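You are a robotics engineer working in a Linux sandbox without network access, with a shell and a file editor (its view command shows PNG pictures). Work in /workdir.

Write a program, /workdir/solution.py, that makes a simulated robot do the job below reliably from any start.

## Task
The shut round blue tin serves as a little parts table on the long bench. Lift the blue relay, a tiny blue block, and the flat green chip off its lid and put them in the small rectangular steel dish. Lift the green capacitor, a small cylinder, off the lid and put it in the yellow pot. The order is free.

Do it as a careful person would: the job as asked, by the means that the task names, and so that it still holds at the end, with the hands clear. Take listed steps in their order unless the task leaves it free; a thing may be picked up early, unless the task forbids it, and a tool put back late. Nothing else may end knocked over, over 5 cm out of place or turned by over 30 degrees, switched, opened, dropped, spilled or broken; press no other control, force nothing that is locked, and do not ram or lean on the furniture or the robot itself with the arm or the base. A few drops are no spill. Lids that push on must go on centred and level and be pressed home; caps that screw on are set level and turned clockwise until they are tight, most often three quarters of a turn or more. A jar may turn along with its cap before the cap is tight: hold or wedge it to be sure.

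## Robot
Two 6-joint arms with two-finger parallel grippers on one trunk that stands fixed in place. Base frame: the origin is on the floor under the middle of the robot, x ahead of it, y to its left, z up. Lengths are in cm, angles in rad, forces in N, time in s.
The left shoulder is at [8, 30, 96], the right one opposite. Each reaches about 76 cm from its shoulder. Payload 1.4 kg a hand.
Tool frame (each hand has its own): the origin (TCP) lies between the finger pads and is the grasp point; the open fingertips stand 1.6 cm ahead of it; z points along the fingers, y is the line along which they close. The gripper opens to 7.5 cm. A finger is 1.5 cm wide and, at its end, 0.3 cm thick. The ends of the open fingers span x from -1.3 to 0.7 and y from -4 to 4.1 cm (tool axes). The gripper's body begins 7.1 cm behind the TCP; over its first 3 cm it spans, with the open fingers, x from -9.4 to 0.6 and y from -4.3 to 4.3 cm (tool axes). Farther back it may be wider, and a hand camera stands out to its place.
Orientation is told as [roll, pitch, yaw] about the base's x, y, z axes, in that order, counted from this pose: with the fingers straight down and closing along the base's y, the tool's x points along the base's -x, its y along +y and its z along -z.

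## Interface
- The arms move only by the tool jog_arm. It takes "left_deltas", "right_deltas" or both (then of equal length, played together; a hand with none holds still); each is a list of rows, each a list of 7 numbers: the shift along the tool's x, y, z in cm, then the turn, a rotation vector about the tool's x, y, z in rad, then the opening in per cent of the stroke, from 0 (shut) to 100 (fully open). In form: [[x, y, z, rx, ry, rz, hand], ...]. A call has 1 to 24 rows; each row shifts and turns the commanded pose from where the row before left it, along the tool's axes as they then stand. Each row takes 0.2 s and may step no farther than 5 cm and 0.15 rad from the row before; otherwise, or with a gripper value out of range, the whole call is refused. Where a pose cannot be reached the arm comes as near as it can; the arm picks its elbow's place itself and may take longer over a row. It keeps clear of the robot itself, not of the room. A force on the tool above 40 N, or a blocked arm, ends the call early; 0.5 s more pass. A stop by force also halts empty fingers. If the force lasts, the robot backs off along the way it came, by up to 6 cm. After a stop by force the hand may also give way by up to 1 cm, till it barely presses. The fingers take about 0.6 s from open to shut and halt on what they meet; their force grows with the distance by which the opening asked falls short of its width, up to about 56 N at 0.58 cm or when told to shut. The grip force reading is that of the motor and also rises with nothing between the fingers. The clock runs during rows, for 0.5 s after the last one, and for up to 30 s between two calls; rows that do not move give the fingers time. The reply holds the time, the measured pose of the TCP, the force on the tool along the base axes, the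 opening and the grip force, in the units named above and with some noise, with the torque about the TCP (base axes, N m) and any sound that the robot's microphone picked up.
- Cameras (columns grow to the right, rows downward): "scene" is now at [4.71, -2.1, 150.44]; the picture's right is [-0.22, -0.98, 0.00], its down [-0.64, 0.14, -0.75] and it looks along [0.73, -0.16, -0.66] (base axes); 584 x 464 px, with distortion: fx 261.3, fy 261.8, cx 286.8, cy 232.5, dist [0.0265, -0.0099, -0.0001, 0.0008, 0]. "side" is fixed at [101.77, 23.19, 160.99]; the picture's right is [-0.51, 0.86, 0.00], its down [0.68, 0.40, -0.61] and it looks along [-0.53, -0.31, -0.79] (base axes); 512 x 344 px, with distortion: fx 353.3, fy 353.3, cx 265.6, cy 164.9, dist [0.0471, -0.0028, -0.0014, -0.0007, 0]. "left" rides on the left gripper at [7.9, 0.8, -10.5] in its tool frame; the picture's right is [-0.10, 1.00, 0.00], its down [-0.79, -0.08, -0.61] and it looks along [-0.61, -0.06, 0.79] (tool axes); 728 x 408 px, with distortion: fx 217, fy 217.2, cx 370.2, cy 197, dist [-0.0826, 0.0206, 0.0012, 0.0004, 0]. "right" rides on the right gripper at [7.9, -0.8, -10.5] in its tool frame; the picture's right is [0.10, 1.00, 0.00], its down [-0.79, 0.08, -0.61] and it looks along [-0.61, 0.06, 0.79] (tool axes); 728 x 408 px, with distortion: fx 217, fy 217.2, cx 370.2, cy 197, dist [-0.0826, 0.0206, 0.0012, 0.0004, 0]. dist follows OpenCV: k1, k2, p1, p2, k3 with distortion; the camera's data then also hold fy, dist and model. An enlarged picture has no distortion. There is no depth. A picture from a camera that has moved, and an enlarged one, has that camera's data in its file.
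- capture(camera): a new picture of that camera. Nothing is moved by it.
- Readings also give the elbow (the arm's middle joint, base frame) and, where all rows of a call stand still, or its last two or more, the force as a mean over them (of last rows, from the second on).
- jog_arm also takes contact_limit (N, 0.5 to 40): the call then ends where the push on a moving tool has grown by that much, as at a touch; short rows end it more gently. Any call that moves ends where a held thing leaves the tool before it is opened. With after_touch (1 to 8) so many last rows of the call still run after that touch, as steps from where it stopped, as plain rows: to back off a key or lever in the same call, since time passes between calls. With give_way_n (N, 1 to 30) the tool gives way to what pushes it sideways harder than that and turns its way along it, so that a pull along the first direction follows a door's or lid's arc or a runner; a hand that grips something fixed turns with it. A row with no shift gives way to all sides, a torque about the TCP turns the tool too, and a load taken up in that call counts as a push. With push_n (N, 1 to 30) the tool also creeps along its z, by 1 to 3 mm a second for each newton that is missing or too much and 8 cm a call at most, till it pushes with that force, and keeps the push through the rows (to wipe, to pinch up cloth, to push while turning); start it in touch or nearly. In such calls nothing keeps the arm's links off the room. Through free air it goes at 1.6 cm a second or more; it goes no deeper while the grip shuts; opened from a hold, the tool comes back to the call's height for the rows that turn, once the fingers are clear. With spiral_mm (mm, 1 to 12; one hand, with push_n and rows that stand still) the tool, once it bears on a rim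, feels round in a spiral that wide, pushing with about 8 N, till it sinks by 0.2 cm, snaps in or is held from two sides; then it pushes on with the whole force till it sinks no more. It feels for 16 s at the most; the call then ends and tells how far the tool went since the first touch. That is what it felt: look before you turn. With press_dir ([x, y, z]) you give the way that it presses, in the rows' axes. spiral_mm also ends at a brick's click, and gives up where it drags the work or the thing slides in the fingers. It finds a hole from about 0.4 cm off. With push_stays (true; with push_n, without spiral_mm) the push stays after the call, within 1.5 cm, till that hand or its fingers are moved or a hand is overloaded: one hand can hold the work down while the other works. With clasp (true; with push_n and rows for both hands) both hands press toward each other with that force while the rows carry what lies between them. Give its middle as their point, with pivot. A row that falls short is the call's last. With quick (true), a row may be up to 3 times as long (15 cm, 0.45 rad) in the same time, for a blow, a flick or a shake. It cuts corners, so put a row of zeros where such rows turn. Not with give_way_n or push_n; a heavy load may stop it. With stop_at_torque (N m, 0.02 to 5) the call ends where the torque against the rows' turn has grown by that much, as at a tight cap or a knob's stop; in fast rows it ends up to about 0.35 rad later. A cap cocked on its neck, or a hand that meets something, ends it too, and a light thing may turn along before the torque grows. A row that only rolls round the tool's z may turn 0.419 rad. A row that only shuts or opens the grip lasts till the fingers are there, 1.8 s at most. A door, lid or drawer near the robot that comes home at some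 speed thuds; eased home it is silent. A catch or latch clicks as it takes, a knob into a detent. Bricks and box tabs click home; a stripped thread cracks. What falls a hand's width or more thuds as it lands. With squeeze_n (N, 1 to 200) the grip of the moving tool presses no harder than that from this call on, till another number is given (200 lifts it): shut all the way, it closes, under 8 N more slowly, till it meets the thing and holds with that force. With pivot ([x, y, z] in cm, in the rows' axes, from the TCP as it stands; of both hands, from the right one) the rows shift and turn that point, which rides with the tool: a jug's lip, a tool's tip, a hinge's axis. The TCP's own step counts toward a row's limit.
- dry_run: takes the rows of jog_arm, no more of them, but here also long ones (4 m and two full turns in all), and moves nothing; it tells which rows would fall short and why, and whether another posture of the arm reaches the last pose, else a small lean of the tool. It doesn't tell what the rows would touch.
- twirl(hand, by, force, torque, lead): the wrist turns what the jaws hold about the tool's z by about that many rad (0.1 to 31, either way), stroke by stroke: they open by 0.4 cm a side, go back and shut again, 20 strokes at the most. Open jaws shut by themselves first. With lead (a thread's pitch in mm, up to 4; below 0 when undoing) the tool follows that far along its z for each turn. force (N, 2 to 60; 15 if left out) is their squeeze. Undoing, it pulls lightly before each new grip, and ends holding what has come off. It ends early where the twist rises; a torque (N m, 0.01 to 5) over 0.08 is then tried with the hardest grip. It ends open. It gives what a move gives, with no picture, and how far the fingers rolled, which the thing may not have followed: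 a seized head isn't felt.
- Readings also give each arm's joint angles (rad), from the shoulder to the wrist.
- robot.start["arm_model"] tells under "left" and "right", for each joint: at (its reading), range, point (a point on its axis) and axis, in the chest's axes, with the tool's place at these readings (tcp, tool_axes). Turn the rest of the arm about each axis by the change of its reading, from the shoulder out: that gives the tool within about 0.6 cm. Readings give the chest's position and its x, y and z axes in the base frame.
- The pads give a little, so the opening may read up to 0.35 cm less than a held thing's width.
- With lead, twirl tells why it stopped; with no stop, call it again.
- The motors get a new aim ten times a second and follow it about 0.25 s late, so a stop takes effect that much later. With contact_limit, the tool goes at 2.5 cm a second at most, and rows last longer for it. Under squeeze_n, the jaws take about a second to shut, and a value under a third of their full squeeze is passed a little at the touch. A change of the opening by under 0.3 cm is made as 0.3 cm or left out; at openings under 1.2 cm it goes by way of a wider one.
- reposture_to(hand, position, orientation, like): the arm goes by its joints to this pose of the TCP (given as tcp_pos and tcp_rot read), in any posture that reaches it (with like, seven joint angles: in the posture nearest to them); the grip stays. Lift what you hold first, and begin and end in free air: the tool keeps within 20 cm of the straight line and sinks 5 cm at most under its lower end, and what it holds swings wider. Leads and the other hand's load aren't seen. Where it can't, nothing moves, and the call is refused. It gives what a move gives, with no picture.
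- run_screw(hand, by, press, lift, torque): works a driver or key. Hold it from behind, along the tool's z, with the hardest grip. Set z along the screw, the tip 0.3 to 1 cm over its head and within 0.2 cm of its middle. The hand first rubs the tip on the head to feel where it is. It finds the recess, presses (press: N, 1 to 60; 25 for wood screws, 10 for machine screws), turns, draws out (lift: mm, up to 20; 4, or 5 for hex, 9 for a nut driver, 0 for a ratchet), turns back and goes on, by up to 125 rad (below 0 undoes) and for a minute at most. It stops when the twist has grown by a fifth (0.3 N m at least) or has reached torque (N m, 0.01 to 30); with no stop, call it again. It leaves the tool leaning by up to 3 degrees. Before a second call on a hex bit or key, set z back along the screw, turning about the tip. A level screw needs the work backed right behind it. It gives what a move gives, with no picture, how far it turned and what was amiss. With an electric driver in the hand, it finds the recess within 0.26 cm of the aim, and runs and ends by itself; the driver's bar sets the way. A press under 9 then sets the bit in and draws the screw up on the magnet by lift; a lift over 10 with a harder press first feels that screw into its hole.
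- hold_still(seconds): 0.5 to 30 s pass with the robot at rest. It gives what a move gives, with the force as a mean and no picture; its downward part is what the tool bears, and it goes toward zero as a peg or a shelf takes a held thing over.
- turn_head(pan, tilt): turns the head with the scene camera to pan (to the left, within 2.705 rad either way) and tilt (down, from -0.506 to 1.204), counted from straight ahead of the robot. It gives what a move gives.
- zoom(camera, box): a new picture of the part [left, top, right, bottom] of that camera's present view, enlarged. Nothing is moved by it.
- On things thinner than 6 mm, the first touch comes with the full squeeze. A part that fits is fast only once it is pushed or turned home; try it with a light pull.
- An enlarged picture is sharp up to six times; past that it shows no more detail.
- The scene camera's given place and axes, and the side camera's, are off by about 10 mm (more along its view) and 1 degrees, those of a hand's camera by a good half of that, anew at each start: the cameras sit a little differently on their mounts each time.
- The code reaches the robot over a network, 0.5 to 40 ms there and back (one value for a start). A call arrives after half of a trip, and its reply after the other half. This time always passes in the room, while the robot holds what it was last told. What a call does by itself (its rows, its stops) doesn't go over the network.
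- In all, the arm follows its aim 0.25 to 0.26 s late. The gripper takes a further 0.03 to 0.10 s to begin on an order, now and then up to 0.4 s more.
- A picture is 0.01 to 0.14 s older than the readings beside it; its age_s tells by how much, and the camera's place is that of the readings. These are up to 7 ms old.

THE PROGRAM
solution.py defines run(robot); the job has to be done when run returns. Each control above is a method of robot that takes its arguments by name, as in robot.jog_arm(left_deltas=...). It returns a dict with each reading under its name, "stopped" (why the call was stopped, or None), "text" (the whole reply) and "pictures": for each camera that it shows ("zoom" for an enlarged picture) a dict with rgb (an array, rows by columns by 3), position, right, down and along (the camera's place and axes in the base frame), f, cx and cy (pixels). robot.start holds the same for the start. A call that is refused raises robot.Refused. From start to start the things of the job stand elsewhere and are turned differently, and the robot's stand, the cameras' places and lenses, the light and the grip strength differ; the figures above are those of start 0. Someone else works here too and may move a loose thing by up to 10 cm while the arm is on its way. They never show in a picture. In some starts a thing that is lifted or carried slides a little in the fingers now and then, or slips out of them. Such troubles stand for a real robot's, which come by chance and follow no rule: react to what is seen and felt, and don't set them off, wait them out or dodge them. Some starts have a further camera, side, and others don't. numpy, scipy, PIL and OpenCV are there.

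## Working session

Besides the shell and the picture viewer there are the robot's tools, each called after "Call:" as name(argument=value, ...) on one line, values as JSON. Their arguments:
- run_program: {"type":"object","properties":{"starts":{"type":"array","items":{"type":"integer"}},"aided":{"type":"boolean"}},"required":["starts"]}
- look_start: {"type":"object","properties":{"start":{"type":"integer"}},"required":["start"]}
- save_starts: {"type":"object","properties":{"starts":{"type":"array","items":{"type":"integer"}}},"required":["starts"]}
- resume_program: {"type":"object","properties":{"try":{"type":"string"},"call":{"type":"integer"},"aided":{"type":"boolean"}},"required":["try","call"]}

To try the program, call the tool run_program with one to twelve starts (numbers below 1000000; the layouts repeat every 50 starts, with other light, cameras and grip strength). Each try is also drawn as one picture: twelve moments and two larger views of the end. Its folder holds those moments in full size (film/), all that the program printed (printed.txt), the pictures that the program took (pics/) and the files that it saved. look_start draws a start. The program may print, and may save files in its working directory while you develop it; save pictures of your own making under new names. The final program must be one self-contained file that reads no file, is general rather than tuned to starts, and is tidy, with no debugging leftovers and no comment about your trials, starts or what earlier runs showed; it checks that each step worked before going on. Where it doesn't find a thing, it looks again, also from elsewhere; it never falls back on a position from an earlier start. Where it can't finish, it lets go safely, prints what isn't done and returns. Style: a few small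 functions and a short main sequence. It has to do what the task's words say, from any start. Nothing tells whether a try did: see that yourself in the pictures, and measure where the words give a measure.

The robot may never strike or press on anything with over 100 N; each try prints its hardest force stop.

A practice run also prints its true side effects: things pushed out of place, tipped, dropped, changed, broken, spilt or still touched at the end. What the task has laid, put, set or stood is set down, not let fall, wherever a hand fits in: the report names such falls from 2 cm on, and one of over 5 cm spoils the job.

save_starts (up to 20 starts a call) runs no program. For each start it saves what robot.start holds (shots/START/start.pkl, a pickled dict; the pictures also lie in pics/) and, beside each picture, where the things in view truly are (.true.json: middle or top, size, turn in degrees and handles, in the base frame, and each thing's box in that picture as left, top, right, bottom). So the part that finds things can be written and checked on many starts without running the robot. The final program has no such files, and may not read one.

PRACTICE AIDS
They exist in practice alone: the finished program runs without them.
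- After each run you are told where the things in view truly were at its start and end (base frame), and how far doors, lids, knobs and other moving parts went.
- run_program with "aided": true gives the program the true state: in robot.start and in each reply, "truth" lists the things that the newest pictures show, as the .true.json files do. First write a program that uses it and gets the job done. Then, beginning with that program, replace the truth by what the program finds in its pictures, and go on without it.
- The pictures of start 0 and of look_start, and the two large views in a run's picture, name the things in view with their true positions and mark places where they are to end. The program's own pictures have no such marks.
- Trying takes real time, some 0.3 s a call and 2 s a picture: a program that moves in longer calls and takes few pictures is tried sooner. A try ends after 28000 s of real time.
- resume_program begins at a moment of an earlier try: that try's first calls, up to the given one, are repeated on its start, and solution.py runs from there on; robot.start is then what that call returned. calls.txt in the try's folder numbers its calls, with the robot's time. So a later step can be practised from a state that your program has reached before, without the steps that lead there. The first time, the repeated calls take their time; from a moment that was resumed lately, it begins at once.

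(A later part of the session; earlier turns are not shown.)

```bash
cd /workdir; cat > survey.py <<'E'
import pickle,json,glob,os
for s in sorted(int(x) for x in os.listdir('shots')):
    d=pickle.load(open(f'shots/{s}/start.pkl','rb'))
    T={}
    for f in glob.glob(f'shots/{s}/pics/*.true.json'):
        for t in json.load(open(f))['things']: T[t['name']]=t
    print('==',s,d['left_tcp_pos'],d['right_tcp_pos'],d['chest position'],d['head pan, tilt'],{c:(p['rgb'].shape[:2],p['f']) for c,p in d['pictures'].items()})
    for n in sorted(T):
        t=T[n]
        if 'board' in n: continue
        print('    ',n.ljust(18),t['centre'],t['size'],t['yaw'],t['tilt'],t['foot_top_z'])
E
python3 survey.py
```

```text
== 0 [39.75, 29.92, 88.55] [39.78, -29.93, 88.41] [0.01, 0.01, 96.02] [-0.222, 0.721] {'scene': ((464, 584), 261.3), 'right': ((408, 728), 217.0), 'left': ((408, 728), 217.0), 'side': ((344, 512), 353.3)}
     biscuit tin        [55.0, 1.0, 82.2] [19.6, 19.6, 8.5] -180.0 0 [78.0, 86.5]
     bulged capacitor   [50.9, -3.9, 88.2] [2.6, 1.5, 2.8] 180.0 4 [86.7, 89.7]
     lid                [55.0, 1.0, 86.8] [20.2, 20.2, 3.4] -180.0 0 [85.1, 88.5]
     memory chip        [55.0, 7.8, 87.3] [2.8, 2.2, 0.9] -180.0 4 [86.7, 87.8]
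     relay              [48.7, 4.0, 87.8] [3.3, 1.6, 2.0] -180.0 4 [86.7, 88.9]
     screw dish         [67.1, 19.5, 78.9] [10.0, 8.0, 1.8] -65.0 0 [78.0, 79.8]
     yellow pot         [67.0, -23.4, 83.0] [7.6, 7.4, 10.0] -103.0 0 [78.0, 88.0]
== 1 [39.64, 30.07, 88.55] [39.79, -30.11, 88.43] [-0.01, -0.01, 96.0] [-0.066, 0.942] {'scene': ((464, 584), 226.0), 'right': ((408, 728), 217.0), 'left': ((408, 728), 217.0), 'side': ((344, 512), 475.7)}
     biscuit tin        [55.0, 1.0, 82.2] [19.6, 19.6, 8.5] -180.0 0 [78.0, 86.5]
     bulged capacitor   [50.9, -3.9, 88.2] [2.6, 1.5, 2.8] 180.0 4 [86.7, 89.7]
     lid                [55.0, 1.0, 86.8] [20.2, 20.2, 3.4] -180.0 0 [85.1, 88.5]
     memory chip        [55.0, 7.8, 87.3] [2.8, 2.2, 0.9] -180.0 4 [86.7, 87.8]
     relay              [48.7, 4.0, 87.8] [3.3, 1.6, 2.0] -180.0 4 [86.7, 88.9]
     screw dish         [64.6, 24.6, 78.9] [10.0, 8.0, 1.8] -84.0 0 [78.0, 79.8]
     yellow pot         [63.9, -16.5, 83.0] [7.6, 7.4, 10.0] 38.0 0 [78.0, 88.0]
== 2 [39.67, 30.31, 88.56] [39.89, -30.09, 88.47] [-0.01, 0.01, 96.0] [0.003, 0.977] {'scene': ((464, 584), 270.8), 'right': ((408, 728), 217.0), 'left': ((408, 728), 217.0), 'side': ((344, 512), 475.7)}
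     biscuit tin        [50.0, -4.0, 82.2] [19.6, 19.6, 8.5] -180.0 0 [78.0, 86.5]
     bulged capacitor   [45.9, -8.9, 88.2] [2.6, 1.5, 2.8] 180.0 4 [86.7, 89.7]
     lid                [50.0, -4.0, 86.8] [20.2, 20.2, 3.4] -180.0 0 [85.1, 88.5]
     memory chip        [50.0, 2.8, 87.3] [2.8, 2.2, 0.9] -180.0 4 [86.7, 87.8]
     relay              [43.7, -1.0, 87.8] [3.3, 1.6, 2.0] -180.0 4 [86.7, 88.9]
     screw dish         [48.4, 14.0, 78.9] [10.0, 8.0, 1.8] 159.0 0 [78.0, 79.8]
     yellow pot         [68.2, -23.1, 83.0] [7.6, 7.4, 10.0] -30.0 0 [78.0, 88.0]
== 3 [39.91, 30.28, 88.46] [39.63, -30.02, 88.41] [0.01, -0.0, 96.01] [-0.012, 0.979] {'scene': ((464, 584), 239.1), 'right': ((408, 728), 217.0), 'left': ((408, 728), 217.0), 'side': ((344, 512), 475.7)}
     biscuit tin        [55.0, -4.0, 82.2] [19.6, 19.6, 8.5] -180.0 0 [78.0, 86.5]
     bulged capacitor   [50.9, -8.9, 88.2] [2.6, 1.5, 2.8] 180.0 4 [86.7, 89.7]
     lid                [55.0, -4.0, 86.8] [20.2, 20.2, 3.4] -180.0 0 [85.1, 88.5]
     memory chip        [55.0, 2.8, 87.3] [2.8, 2.2, 0.9] -180.0 4 [86.7, 87.8]
     relay              [48.7, -1.0, 87.8] [3.3, 1.6, 2.0] -180.0 4 [86.7, 88.9]
     screw dish         [61.6, 20.3, 78.9] [10.0, 8.0, 1.8] 23.0 0 [78.0, 79.8]
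     yellow pot         [71.9, -25.1, 83.0] [7.6, 7.4, 10.0] -152.0 0 [78.0, 88.0]
== 4 [39.69, 29.98, 88.52] [39.84, -29.98, 88.42] [-0.01, -0.01, 95.98] [0.031, 0.702] {'scene': ((464, 584), 296.2), 'right': ((408, 728), 217.0), 'left': ((408, 728), 217.0), 'side': ((344, 512), 446.0)}
     biscuit tin        [55.0, -4.0, 82.2] [19.6, 19.6, 8.5] -180.0 0 [78.0, 86.5]
     bulged capacitor   [50.9, -8.9, 88.2] [2.6, 1.5, 2.8] 180.0 4 [86.7, 89.7]
     lid                [55.0, -4.0, 86.8] [20.2, 20.2, 3.4] -180.0 0 [85.1, 88.5]
     memory chip        [55.0, 2.8, 87.3] [2.8, 2.2, 0.9] -180.0 4 [86.7, 87.8]
     relay              [48.7, -1.0, 87.8] [3.3, 1.6, 2.0] -180.0 4 [86.7, 88.9]
     screw dish         [68.3, 19.4, 78.9] [10.0, 8.0, 1.8] 90.0 0 [78.0, 79.8]
     yellow pot         [74.3, -22.7, 83.0] [7.6, 7.4, 10.0] -107.0 0 [78.0, 88.0]
== 5 [39.85, 30.02, 88.47] [39.76, -30.04, 88.43] [0.01, 0.01, 95.99] [-0.023, 0.894] {'scene': ((464, 584), 294.7), 'right': ((408, 728), 217.0), 'left': ((408, 728), 217.0), 'side': ((344, 512), 475.7)}
     biscuit tin        [55.0, 1.0, 82.2] [19.6, 19.6, 8.5] -180.0 0 [78.0, 86.5]
     bulged capacitor   [50.9, -3.9, 88.2] [2.6, 1.5, 2.8] 180.0 4 [86.7, 89.7]
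     lid                [55.0, 1.0, 86.8] [20.2, 20.2, 3.4] -180.0 0 [85.1, 88.5]
     memory chip        [55.0, 7.8, 87.3] [2.8, 2.2, 0.9] -180.0 4 [86.7, 87.8]
     relay              [48.7, 4.0, 87.8] [3.3, 1.6, 2.0] -180.0 4 [86.7, 88.9]
     screw dish         [60.9, 22.6, 78.9] [10.0, 8.0, 1.8] 29.0 0 [78.0, 79.8]
     yellow pot         [72.3, -13.1, 83.0] [7.6, 7.4, 10.0] 150.0 0 [78.0, 88.0]
== 6 [39.87, 29.94, 88.47] [39.44, -29.93, 88.42] [0.0, 0.0, 95.99] [0.07, 0.806] {'scene': ((464, 584), 246.8), 'right': ((408, 728), 217.0), 'left': ((408, 728), 217.0), 'side': ((344, 512), 475.7)}
     biscuit tin        [55.0, -4.0, 82.2] [19.6, 19.6, 8.5] -180.0 0 [78.0, 86.5]
     bulged capacitor   [50.9, -8.9, 88.2] [2.6, 1.5, 2.8] 180.0 4 [86.7, 89.7]
     lid                [55.0, -4.0, 86.8] [20.2, 20.2, 3.4] -180.0 0 [85.1, 88.5]
     memory chip        [55.0, 2.8, 87.3] [2.8, 2.2, 0.9] -180.0 4 [86.7, 87.8]
     relay              [48.7, -1.0, 87.8] [3.3, 1.6, 2.0] -180.0 4 [86.7, 88.9]
     screw dish         [63.1, 20.2, 78.9] [10.0, 8.0, 1.8] -27.0 0 [78.0, 79.8]
     yellow pot         [71.1, -21.3, 83.0] [7.6, 7.4, 10.0] 140.0 0 [78.0, 88.0]
== 7 [39.59, 29.91, 88.58] [39.66, -29.75, 88.41] [-0.01, -0.0, 96.0] [0.003, 0.826] {'scene': ((464, 584), 300.7), 'right': ((408, 728), 217.0), 'left': ((408, 728), 217.0), 'side': ((344, 512), 370.9)}
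     biscuit tin        [50.0, 1.0, 82.2] [19.6, 19.6, 8.5] -180.0 0 [78.0, 86.5]
     bulged capacitor   [45.9, -3.9, 88.2] [2.6, 1.5, 2.8] 180.0 4 [86.7, 89.7]
     lid                [50.0, 1.0, 86.8] [20.2, 20.2, 3.4] -180.0 0 [85.1, 88.5]
     memory chip        [50.0, 7.8, 87.3] [2.8, 2.2, 0.9] -180.0 4 [86.7, 87.8]
     relay              [43.7, 4.0, 87.8] [3.3, 1.6, 2.0] -180.0 4 [86.7, 88.9]
     screw dish         [52.8, 17.3, 78.9] [10.0, 8.0, 1.8] 177.0 0 [78.0, 79.8]
     yellow pot         [60.2, -24.3, 83.0] [7.6, 7.4, 10.0] -120.0 0 [78.0, 88.0]
== 8 [39.71, 29.98, 88.56] [39.73, -30.01, 88.45] [0.01, 0.0, 96.0] [-0.14, 0.684] {'scene': ((464, 584), 293.0), 'right': ((408, 728), 217.0), 'left': ((408, 728), 217.0), 'side': ((344, 512), 399.4)}
     biscuit tin        [55.0, -4.0, 82.2] [19.6, 19.6, 8.5] -180.0 0 [78.0, 86.5]
     bulged capacitor   [50.9, -8.9, 88.2] [2.6, 1.5, 2.8] 180.0 4 [86.7, 89.7]
     lid                [55.0, -4.0, 86.8] [20.2, 20.2, 3.4] -180.0 0 [85.1, 88.5]
     memory chip        [55.0, 2.8, 87.3] [2.8, 2.2, 0.9] -180.0 4 [86.7, 87.8]
     relay              [48.7, -1.0, 87.8] [3.3, 1.6, 2.0] -180.0 4 [86.7, 88.9]
     screw dish         [55.8, 12.4, 78.9] [10.0, 8.0, 1.8] 89.0 0 [78.0, 79.8]
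     yellow pot         [71.5, -24.2, 83.0] [7.6, 7.4, 10.0] -139.0 0 [78.0, 88.0]
== 9 [39.73, 30.12, 88.58] [39.81, -29.91, 88.43] [0.01, -0.01, 96.0] [0.11, 0.901] {'scene': ((464, 584), 287.5), 'right': ((408, 728), 217.0), 'left': ((408, 728), 217.0), 'side': ((344, 512), 425.5)}
     biscuit tin        [55.0, 1.0, 82.2] [19.6, 19.6, 8.5] -180.0 0 [78.0, 86.5]
     bulged capacitor   [50.9, -3.9, 88.2] [2.6, 1.5, 2.8] 180.0 4 [86.7, 89.7]
     lid                [55.0, 1.0, 86.8] [20.2, 20.2, 3.4] -180.0 0 [85.1, 88.5]
     memory chip        [55.0, 7.8, 87.3] [2.8, 2.2, 0.9] -180.0 4 [86.7, 87.8]
     relay              [48.7, 4.0, 87.8] [3.3, 1.6, 2.0] -180.0 4 [86.7, 88.9]
     screw dish         [49.5, 23.9, 78.9] [10.0, 8.0, 1.8] 153.0 0 [78.0, 79.8]
     yellow pot         [55.3, -24.5, 83.0] [7.6, 7.4, 10.0] 1.0 0 [78.0, 88.0]
== 10 [39.7, 30.0, 88.55] [39.82, -29.94, 88.44] [-0.0, -0.01, 96.01] [-0.243, 0.874] {'scene': ((464, 584), 222.6), 'right': ((408, 728), 217.0), 'left': ((408, 728), 217.0), 'side': ((344, 512), 434.1)}
     biscuit tin        [50.0, -4.0, 82.2] [19.6, 19.6, 8.5] -180.0 0 [78.0, 86.5]
     bulged capacitor   [45.9, -8.9, 88.2] [2.6, 1.5, 2.8] 180.0 4 [86.7, 89.7]
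     lid                [50.0, -4.0, 86.8] [20.2, 20.2, 3.4] -180.0 0 [85.1, 88.5]
     memory chip        [50.0, 2.8, 87.3] [2.8, 2.2, 0.9] -180.0 4 [86.7, 87.8]
     relay              [43.7, -1.0, 87.8] [3.3, 1.6, 2.0] -180.0 4 [86.7, 88.9]
     screw dish         [46.1, 17.5, 78.9] [10.0, 8.0, 1.8] -112.0 0 [78.0, 79.8]
     yellow pot         [60.8, -21.8, 83.0] [7.6, 7.4, 10.0] 59.0 0 [78.0, 88.0]
== 11 [39.4, 29.92, 88.94] [39.84, -29.93, 88.44] [-0.01, -0.0, 96.02] [0.182, 0.885] {'scene': ((464, 584), 275.2), 'right': ((408, 728), 217.0), 'left': ((408, 728), 217.0), 'side': ((344, 512), 456.5)}
     biscuit tin        [55.0, -4.0, 82.2] [19.6, 19.6, 8.5] -180.0 0 [78.0, 86.5]
     bulged capacitor   [50.9, -8.9, 88.2] [2.6, 1.5, 2.8] 180.0 4 [86.7, 89.7]
     lid                [55.0, -4.0, 86.8] [20.2, 20.2, 3.4] -180.0 0 [85.1, 88.5]
     memory chip        [55.0, 2.8, 87.3] [2.8, 2.2, 0.9] -180.0 4 [86.7, 87.8]
     relay              [48.7, -1.0, 87.8] [3.3, 1.6, 2.0] -180.0 4 [86.7, 88.9]
     screw dish         [53.4, 12.8, 78.9] [10.0, 8.0, 1.8] -22.0 0 [78.0, 79.8]
     yellow pot         [66.3, -20.5, 83.0] [7.6, 7.4, 10.0] -159.0 0 [78.0, 88.0]
== 12 [39.64, 29.75, 88.41] [39.71, -29.8, 88.41] [-0.0, -0.01, 96.01] [0.194, 0.787] {'scene': ((464, 584), 243.8), 'right': ((408, 728), 217.0), 'left': ((408, 728), 217.0), 'side': ((344, 512), 450.6)}
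     biscuit tin        [45.0, 1.0, 82.2] [19.6, 19.6, 8.5] -180.0 0 [78.0, 86.5]
     bulged capacitor   [40.9, -3.9, 88.2] [2.6, 1.5, 2.8] 180.0 4 [86.7, 89.7]
     lid                [45.0, 1.0, 86.8] [20.2, 20.2, 3.4] -180.0 0 [85.1, 88.5]
     memory chip        [45.0, 7.8, 87.3] [2.8, 2.2, 0.9] -180.0 4 [86.7, 87.8]
     relay              [38.7, 4.0, 87.8] [3.3, 1.6, 2.0] -180.0 4 [86.7, 88.9]
     screw dish         [40.2, 24.3, 78.9] [10.0, 8.0, 1.8] -110.0 0 [78.0, 79.8]
     yellow pot         [62.5, -14.0, 83.0] [7.6, 7.4, 10.0] -44.0 0 [78.0, 88.0]
== 13 [39.71, 30.11, 88.48] [39.86, -30.06, 88.43] [0.0, -0.02, 96.0] [0.079, 1.082] {'scene': ((464, 584), 302.0), 'right': ((408, 728), 217.0), 'left': ((408, 728), 217.0), 'side': ((344, 512), 316.4)}
     biscuit tin        [55.0, 1.0, 82.2] [19.6, 19.6, 8.5] -180.0 0 [78.0, 86.5]
     bulged capacitor   [50.9, -3.9, 88.2] [2.6, 1.5, 2.8] 180.0 4 [86.7, 89.7]
     lid                [55.0, 1.0, 86.8] [20.2, 20.2, 3.4] -180.0 0 [85.1, 88.5]
     memory chip        [55.0, 7.8, 87.3] [2.8, 2.2, 0.9] -180.0 4 [86.7, 87.8]
     relay              [48.7, 4.0, 87.8] [3.3, 1.6, 2.0] -180.0 4 [86.7, 88.9]
     screw dish         [55.7, 24.6, 78.9] [10.0, 8.0, 1.8] -63.0 0 [78.0, 79.8]
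     yellow pot         [52.4, -24.7, 83.0] [7.6, 7.4, 10.0] 112.0 0 [78.0, 88.0]
== 14 [39.65, 30.09, 88.6] [39.81, -30.07, 88.41] [0.0, 0.02, 95.99] [-0.028, 0.679] {'scene': ((464, 584), 282.7), 'right': ((408, 728), 217.0), 'left': ((408, 728), 217.0), 'side': ((344, 512), 350.8)}
     biscuit tin        [55.0, 1.0, 82.2] [19.6, 19.6, 8.5] -180.0 0 [78.0, 86.5]
     bulged capacitor   [50.9, -3.9, 88.2] [2.6, 1.5, 2.8] 180.0 4 [86.7, 89.7]
     lid                [55.0, 1.0, 86.8] [20.2, 20.2, 3.4] -180.0 0 [85.1, 88.5]
     memory chip        [55.0, 7.8, 87.3] [2.8, 2.2, 0.9] -180.0 4 [86.7, 87.8]
     relay              [48.7, 4.0, 87.8] [3.3, 1.6, 2.0] -180.0 4 [86.7, 88.9]
     screw dish         [61.2, 23.1, 78.9] [10.0, 8.0, 1.8] -150.0 0 [78.0, 79.8]
     yellow pot         [64.3, -19.7, 83.0] [7.6, 7.4, 10.0] 163.0 0 [78.0, 88.0]
== 15 [39.76, 29.96, 88.59] [39.79, -29.95, 88.45] [0.01, 0.0, 95.99] [0.278, 0.993] {'scene': ((464, 584), 266.6), 'right': ((408, 728), 217.0), 'left': ((408, 728), 217.0), 'side': ((344, 512), 383.3)}
     biscuit tin        [55.0, 1.0, 82.2] [19.6, 19.6, 8.5] -180.0 0 [78.0, 86.5]
     bulged capacitor   [50.9, -3.9, 88.2] [2.6, 1.5, 2.8] 180.0 4 [86.7, 89.7]
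     lid                [55.0, 1.0, 86.8] [20.2, 20.2, 3.4] -180.0 0 [85.1, 88.5]
     memory chip        [55.0, 7.8, 87.3] [2.8, 2.2, 0.9] -180.0 4 [86.7, 87.8]
     relay              [48.7, 4.0, 87.8] [3.3, 1.6, 2.0] -180.0 4 [86.7, 88.9]
     screw dish         [50.8, 23.6, 78.9] [10.0, 8.0, 1.8] -99.0 0 [78.0, 79.8]
     yellow pot         [49.7, -16.4, 83.0] [7.6, 7.4, 10.0] -101.0 0 [78.0, 88.0]
== 16 [39.77, 29.99, 88.49] [39.74, -30.09, 88.42] [0.0, 0.01, 95.98] [-0.072, 1.007] {'scene': ((464, 584), 261.6), 'right': ((408, 728), 217.0), 'left': ((408, 728), 217.0), 'side': ((344, 512), 450.2)}
     biscuit tin        [55.0, 1.0, 82.2] [19.6, 19.6, 8.5] -180.0 0 [78.0, 86.5]
     bulged capacitor   [50.9, -3.9, 88.2] [2.6, 1.5, 2.8] 180.0 4 [86.7, 89.7]
     lid                [55.0, 1.0, 86.8] [20.2, 20.2, 3.4] -180.0 0 [85.1, 88.5]
     memory chip        [55.0, 7.8, 87.3] [2.8, 2.2, 0.9] -180.0 4 [86.7, 87.8]
     relay              [48.7, 4.0, 87.8] [3.3, 1.6, 2.0] -180.0 4 [86.7, 88.9]
     screw dish         [49.1, 20.5, 78.9] [10.0, 8.0, 1.8] -1.0 0 [78.0, 79.8]
     yellow pot         [50.3, -22.4, 83.0] [7.6, 7.4, 10.0] -27.0 0 [78.0, 88.0]
== 17 [39.79, 30.23, 88.54] [39.78, -29.92, 88.28] [-0.02, 0.01, 96.0] [-0.15, 0.812] {'scene': ((464, 584), 281.6), 'right': ((408, 728), 217.0), 'left': ((408, 728), 217.0), 'side': ((344, 512), 454.7)}
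     biscuit tin        [55.0, -4.0, 82.2] [19.6, 19.6, 8.5] -180.0 0 [78.0, 86.5]
     bulged capacitor   [50.9, -8.9, 88.2] [2.6, 1.5, 2.8] 180.0 4 [86.7, 89.7]
     lid                [55.0, -4.0, 86.8] [20.2, 20.2, 3.4] -180.0 0 [85.1, 88.5]
     memory chip        [55.0, 2.8, 87.3] [2.8, 2.2, 0.9] -180.0 4 [86.7, 87.8]
     relay              [48.7, -1.0, 87.8] [3.3, 1.6, 2.0] -180.0 4 [86.7, 88.9]
     screw dish         [52.9, 14.4, 78.9] [10.0, 8.0, 1.8] 58.0 0 [78.0, 79.8]
     yellow pot         [71.0, -24.4, 83.0] [7.6, 7.4, 10.0] 68.0 0 [78.0, 88.0]
== 18 [39.34, 29.72, 89.12] [39.74, -29.97, 88.42] [-0.02, 0.03, 96.0] [0.173, 0.981] {'scene': ((464, 584), 222.3), 'right': ((408, 728), 217.0), 'left': ((408, 728), 217.0), 'side': ((344, 512), 337.6)}
     biscuit tin        [55.0, 1.0, 82.2] [19.6, 19.6, 8.5] -180.0 0 [78.0, 86.5]
     bulged capacitor   [50.9, -3.9, 88.2] [2.6, 1.5, 2.8] 180.0 4 [86.7, 89.7]
     lid                [55.0, 1.0, 86.8] [20.2, 20.2, 3.4] -180.0 0 [85.1, 88.5]
     memory chip        [55.0, 7.8, 87.3] [2.8, 2.2, 0.9] -180.0 4 [86.7, 87.8]
     relay              [48.7, 4.0, 87.8] [3.3, 1.6, 2.0] -180.0 4 [86.7, 88.9]
     screw dish         [64.9, 23.0, 78.9] [10.0, 8.0, 1.8] -102.0 0 [78.0, 79.8]
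     yellow pot         [74.2, -23.6, 83.0] [7.6, 7.4, 10.0] -153.0 0 [78.0, 88.0]
== 19 [39.82, 29.9, 88.55] [39.74, -29.97, 88.44] [0.0, -0.0, 96.0] [-0.049, 0.827] {'scene': ((464, 584), 278.5), 'right': ((408, 728), 217.0), 'left': ((408, 728), 217.0), 'side': ((344, 512), 458.0)}
     biscuit tin        [55.0, 1.0, 82.2] [19.6, 19.6, 8.5] -180.0 0 [78.0, 86.5]
     bulged capacitor   [50.9, -3.9, 88.2] [2.6, 1.5, 2.8] 180.0 4 [86.7, 89.7]
     lid                [55.0, 1.0, 86.8] [20.2, 20.2, 3.4] -180.0 0 [85.1, 88.5]
     memory chip        [55.0, 7.8, 87.3] [2.8, 2.2, 0.9] -180.0 4 [86.7, 87.8]
     relay              [48.7, 4.0, 87.8] [3.3, 1.6, 2.0] -180.0 4 [86.7, 88.9]
     screw dish         [63.2, 23.3, 78.9] [10.0, 8.0, 1.8] -70.0 0 [78.0, 79.8]
     yellow pot         [73.3, -24.4, 83.0] [7.6, 7.4, 10.0] 163.0 0 [78.0, 88.0]
== 20 [39.85, 30.13, 88.55] [39.75, -29.96, 88.42] [0.0, -0.01, 96.0] [-0.059, 0.859] {'scene': ((464, 584), 245.2), 'right': ((408, 728), 217.0), 'left': ((408, 728), 217.0), 'side': ((344, 512), 353.7)}
     biscuit tin        [55.0, 1.0, 82.2] [19.6, 19.6, 8.5] -180.0 0 [78.0, 86.5]
     bulged capacitor   [50.9, -3.9, 88.2] [2.6, 1.5, 2.8] 180.0 4 [86.7, 89.7]
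     lid                [55.0, 1.0, 86.8] [20.2, 20.2, 3.4] -180.0 0 [85.1, 88.5]
     memory chip        [55.0, 7.8, 87.3] [2.8, 2.2, 0.9] -180.0 4 [86.7, 87.8]
     relay              [48.7, 4.0, 87.8] [3.3, 1.6, 2.0] -180.0 4 [86.7, 88.9]
     screw dish         [57.9, 22.7, 78.9] [10.0, 8.0, 1.8] -106.0 0 [78.0, 79.8]
     yellow pot         [63.8, -17.8, 83.0] [7.6, 7.4, 10.0] -49.0 0 [78.0, 88.0]
== 21 [39.73, 30.32, 88.6] [39.9, -29.75, 88.49] [-0.0, 0.0, 96.01] [-0.148, 0.805] {'scene': ((464, 584), 238.7), 'right': ((408, 728), 217.0), 'left': ((408, 728), 217.0), 'side': ((344, 512), 374.6)}
     biscuit tin        [50.0, 1.0, 82.2] [19.6, 19.6, 8.5] -180.0 0 [78.0, 86.5]
     bulged capacitor   [45.9, -3.9, 88.2] [2.6, 1.5, 2.8] 180.0 4 [86.7, 89.7]
     lid                [50.0, 1.0, 86.8] [20.2, 20.2, 3.4] -180.0 0 [85.1, 88.5]
     memory chip        [50.0, 7.8, 87.3] [2.8, 2.2, 0.9] -180.0 4 [86.7, 87.8]
     relay              [43.7, 4.0, 87.8] [3.3, 1.6, 2.0] -180.0 4 [86.7, 88.9]
     screw dish         [62.5, 20.2, 78.9] [10.0, 8.0, 1.8] 73.0 0 [78.0, 79.8]
     yellow pot         [62.7, -17.1, 83.0] [7.6, 7.4, 10.0] -84.0 0 [78.0, 88.0]
== 22 [39.7, 30.09, 88.54] [39.82, -30.01, 88.42] [0.01, 0.01, 96.0] [-0.267, 0.974] {'scene': ((464, 584), 257.6), 'right': ((408, 728), 217.0), 'left': ((408, 728), 217.0), 'side': ((344, 512), 352.4)}
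     biscuit tin        [55.0, -4.0, 82.2] [19.6, 19.6, 8.5] -180.0 0 [78.0, 86.5]
     bulged capacitor   [50.9, -8.9, 88.2] [2.6, 1.5, 2.8] 180.0 4 [86.7, 89.7]
     lid                [55.0, -4.0, 86.8] [20.2, 20.2, 3.4] -180.0 0 [85.1, 88.5]
     memory chip        [55.0, 2.8, 87.3] [2.8, 2.2, 0.9] -180.0 4 [86.7, 87.8]
     relay              [48.7, -1.0, 87.8] [3.3, 1.6, 2.0] -180.0 4 [86.7, 88.9]
     screw dish         [61.3, 13.5, 78.9] [10.0, 8.0, 1.8] -174.0 0 [78.0, 79.8]
     yellow pot         [58.1, -27.3, 83.0] [7.6, 7.4, 10.0] -76.0 0 [78.0, 88.0]
== 23 [39.83, 30.3, 88.58] [39.9, -29.8, 88.44] [-0.01, -0.0, 96.0] [-0.051, 0.922] {'scene': ((464, 584), 224.2), 'right': ((408, 728), 217.0), 'left': ((408, 728), 217.0), 'side': ((344, 512), 349.1)}
     biscuit tin        [50.0, 1.0, 82.2] [19.6, 19.6, 8.5] -180.0 0 [78.0, 86.5]
     bulged capacitor   [45.9, -3.9, 88.2] [2.6, 1.5, 2.8] 180.0 4 [86.7, 89.7]
     lid                [50.0, 1.0, 86.8] [20.2, 20.2, 3.4] -180.0 0 [85.1, 88.5]
     memory chip        [50.0, 7.8, 87.3] [2.8, 2.2, 0.9] -180.0 4 [86.7, 87.8]
     relay              [43.7, 4.0, 87.8] [3.3, 1.6, 2.0] -180.0 4 [86.7, 88.9]
     screw dish         [51.8, 23.2, 78.9] [10.0, 8.0, 1.8] 15.0 0 [78.0, 79.8]
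     yellow pot         [56.3, -17.8, 83.0] [7.6, 7.4, 10.0] 8.0 0 [78.0, 88.0]
== 24 [39.77, 30.24, 88.57] [39.78, -29.96, 88.43] [0.0, 0.01, 96.01] [0.028, 0.705] {'scene': ((464, 584), 222.8), 'right': ((408, 728), 217.0), 'left': ((408, 728), 217.0), 'side': ((344, 512), 390.0)}
     biscuit tin        [55.0, 1.0, 82.2] [19.6, 19.6, 8.5] -180.0 0 [78.0, 86.5]
     bulged capacitor   [50.9, -3.9, 88.2] [2.6, 1.5, 2.8] 180.0 4 [86.7, 89.7]
     lid                [55.0, 1.0, 86.8] [20.2, 20.2, 3.4] -180.0 0 [85.1, 88.5]
     memory chip        [55.0, 7.8, 87.3] [2.8, 2.2, 0.9] -180.0 4 [86.7, 87.8]
     relay              [48.7, 4.0, 87.8] [3.3, 1.6, 2.0] -180.0 4 [86.7, 88.9]
     screw dish         [50.6, 22.0, 78.9] [10.0, 8.0, 1.8] 160.0 0 [78.0, 79.8]
     yellow pot         [58.5, -23.4, 83.0] [7.6, 7.4, 10.0] 129.0 0 [78.0, 88.0]
== 25 [39.61, 30.06, 88.45] [39.68, -29.97, 88.42] [0.01, 0.02, 95.99] [-0.298, 0.93] {'scene': ((464, 584), 291.9), 'right': ((408, 728), 217.0), 'left': ((408, 728), 217.0), 'side': ((344, 512), 391.5)}
     biscuit tin        [55.0, -4.0, 82.2] [19.6, 19.6, 8.5] -180.0 0 [78.0, 86.5]
     bulged capacitor   [50.9, -8.9, 88.2] [2.6, 1.5, 2.8] 180.0 4 [86.7, 89.7]
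     lid                [55.0, -4.0, 86.8] [20.2, 20.2, 3.4] -180.0 0 [85.1, 88.5]
     memory chip        [55.0, 2.8, 87.3] [2.8, 2.2, 0.9] -180.0 4 [86.7, 87.8]
     relay              [48.7, -1.0, 87.8] [3.3, 1.6, 2.0] -180.0 4 [86.7, 88.9]
     screw dish         [58.0, 15.5, 78.9] [10.0, 8.0, 1.8] -106.0 0 [78.0, 79.8]
     yellow pot         [54.5, -29.7, 83.0] [7.6, 7.4, 10.0] -101.0 0 [78.0, 88.0]
== 26 [39.67, 29.89, 88.54] [39.75, -30.03, 88.44] [0.0, -0.01, 96.0] [0.218, 0.841] {'scene': ((464, 584), 278.1), 'right': ((408, 728), 217.0), 'left': ((408, 728), 217.0), 'side': ((344, 512), 448.1)}
     biscuit tin        [55.0, 1.0, 82.2] [19.6, 19.6, 8.5] -180.0 0 [78.0, 86.5]
     bulged capacitor   [50.9, -3.9, 88.2] [2.6, 1.5, 2.8] 180.0 4 [86.7, 89.7]
     lid                [55.0, 1.0, 86.8] [20.2, 20.2, 3.4] -180.0 0 [85.1, 88.5]
     memory chip        [55.0, 7.8, 87.3] [2.8, 2.2, 0.9] -180.0 4 [86.7, 87.8]
     relay              [48.7, 4.0, 87.8] [3.3, 1.6, 2.0] -180.0 4 [86.7, 88.9]
     screw dish         [61.3, 22.9, 78.9] [10.0, 8.0, 1.8] 39.0 0 [78.0, 79.8]
     yellow pot         [66.3, -21.0, 83.0] [7.6, 7.4, 10.0] -18.0 0 [78.0, 88.0]
== 27 [39.81, 29.73, 88.56] [39.78, -29.96, 88.44] [0.02, -0.0, 96.02] [-0.127, 1.068] {'scene': ((464, 584), 234.4), 'right': ((408, 728), 217.0), 'left': ((408, 728), 217.0), 'side': ((344, 512), 345.1)}
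     biscuit tin        [50.0, -4.0, 82.2] [19.6, 19.6, 8.5] -180.0 0 [78.0, 86.5]
     bulged capacitor   [45.9, -8.9, 88.2] [2.6, 1.5, 2.8] 180.0 4 [86.7, 89.7]
     lid                [50.0, -4.0, 86.8] [20.2, 20.2, 3.4] -180.0 0 [85.1, 88.5]
     memory chip        [50.0, 2.8, 87.3] [2.8, 2.2, 0.9] -180.0 4 [86.7, 87.8]
     relay              [43.7, -1.0, 87.8] [3.3, 1.6, 2.0] -180.0 4 [86.7, 88.9]
     screw dish         [52.9, 19.3, 78.9] [10.0, 8.0, 1.8] -27.0 0 [78.0, 79.8]
     yellow pot         [57.5, -21.4, 83.0] [7.6, 7.4, 10.0] -7.0 0 [78.0, 88.0]
== 28 [39.41, 29.72, 89.11] [39.59, -30.05, 88.43] [-0.01, 0.03, 95.99] [-0.178, 0.923] {'scene': ((464, 584), 249.5), 'right': ((408, 728), 217.0), 'left': ((408, 728), 217.0), 'side': ((344, 512), 450.2)}
     biscuit tin        [55.0, 1.0, 82.2] [19.6, 19.6, 8.5] -180.0 0 [78.0, 86.5]
     bulged capacitor   [50.9, -3.9, 88.2] [2.6, 1.5, 2.8] 180.0 4 [86.7, 89.7]
     lid                [55.0, 1.0, 86.8] [20.2, 20.2, 3.4] -180.0 0 [85.1, 88.5]
     memory chip        [55.0, 7.8, 87.3] [2.8, 2.2, 0.9] -180.0 4 [86.7, 87.8]
     relay              [48.7, 4.0, 87.8] [3.3, 1.6, 2.0] -180.0 4 [86.7, 88.9]
     screw dish         [63.9, 17.1, 78.9] [10.0, 8.0, 1.8] -175.0 0 [78.0, 79.8]
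     yellow pot         [67.4, -24.9, 83.0] [7.6, 7.4, 10.0] -88.0 0 [78.0, 88.0]
== 29 [39.85, 29.95, 88.5] [39.72, -30.06, 88.42] [-0.0, -0.0, 96.02] [-0.026, 0.763] {'scene': ((464, 584), 302.3), 'right': ((408, 728), 217.0), 'left': ((408, 728), 217.0), 'side': ((344, 512), 364.9)}
     biscuit tin        [55.0, 1.0, 82.2] [19.6, 19.6, 8.5] -180.0 0 [78.0, 86.5]
     bulged capacitor   [50.9, -3.9, 88.2] [2.6, 1.5, 2.8] 180.0 4 [86.7, 89.7]
     lid                [55.0, 1.0, 86.8] [20.2, 20.2, 3.4] -180.0 0 [85.1, 88.5]
     memory chip        [55.0, 7.8, 87.3] [2.8, 2.2, 0.9] -180.0 4 [86.7, 87.8]
     relay              [48.7, 4.0, 87.8] [3.3, 1.6, 2.0] -180.0 4 [86.7, 88.9]
     screw dish         [63.5, 18.7, 78.9] [10.0, 8.0, 1.8] -7.0 0 [78.0, 79.8]
     yellow pot         [68.9, -17.0, 83.0] [7.6, 7.4, 10.0] 31.0 0 [78.0, 88.0]
```

```bash
cd /workdir; cat > mont.py <<'E'
import pickle,cv2,numpy as np,sys
cam=sys.argv[1]; ss=[int(x) for x in sys.argv[3:]]
ims=[]
for s in ss:
    d=pickle.load(open(f'shots/{s}/start.pkl','rb'))
    im=d['pictures'][cam]['rgb'][:,:,::-1].copy()
    cv2.putText(im,str(s),(5,20),0,0.7,(0,0,255),2)
    ims.append(im)
n=3
while len(ims)%n: ims.append(ims[0]*0)
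cv2.imwrite(sys.argv[2],np.vstack([np.hstack(ims[i:i+n]) for i in range(0,len(ims),n)]))
E
mkdir -p v; python3 mont.py scene v/m1.png 1 2 3 4 7 9 10 12 15; python3 mont.py side v/m2.png 1 2 3 4 7 9 10 12 15
```

```text
(no output)
```

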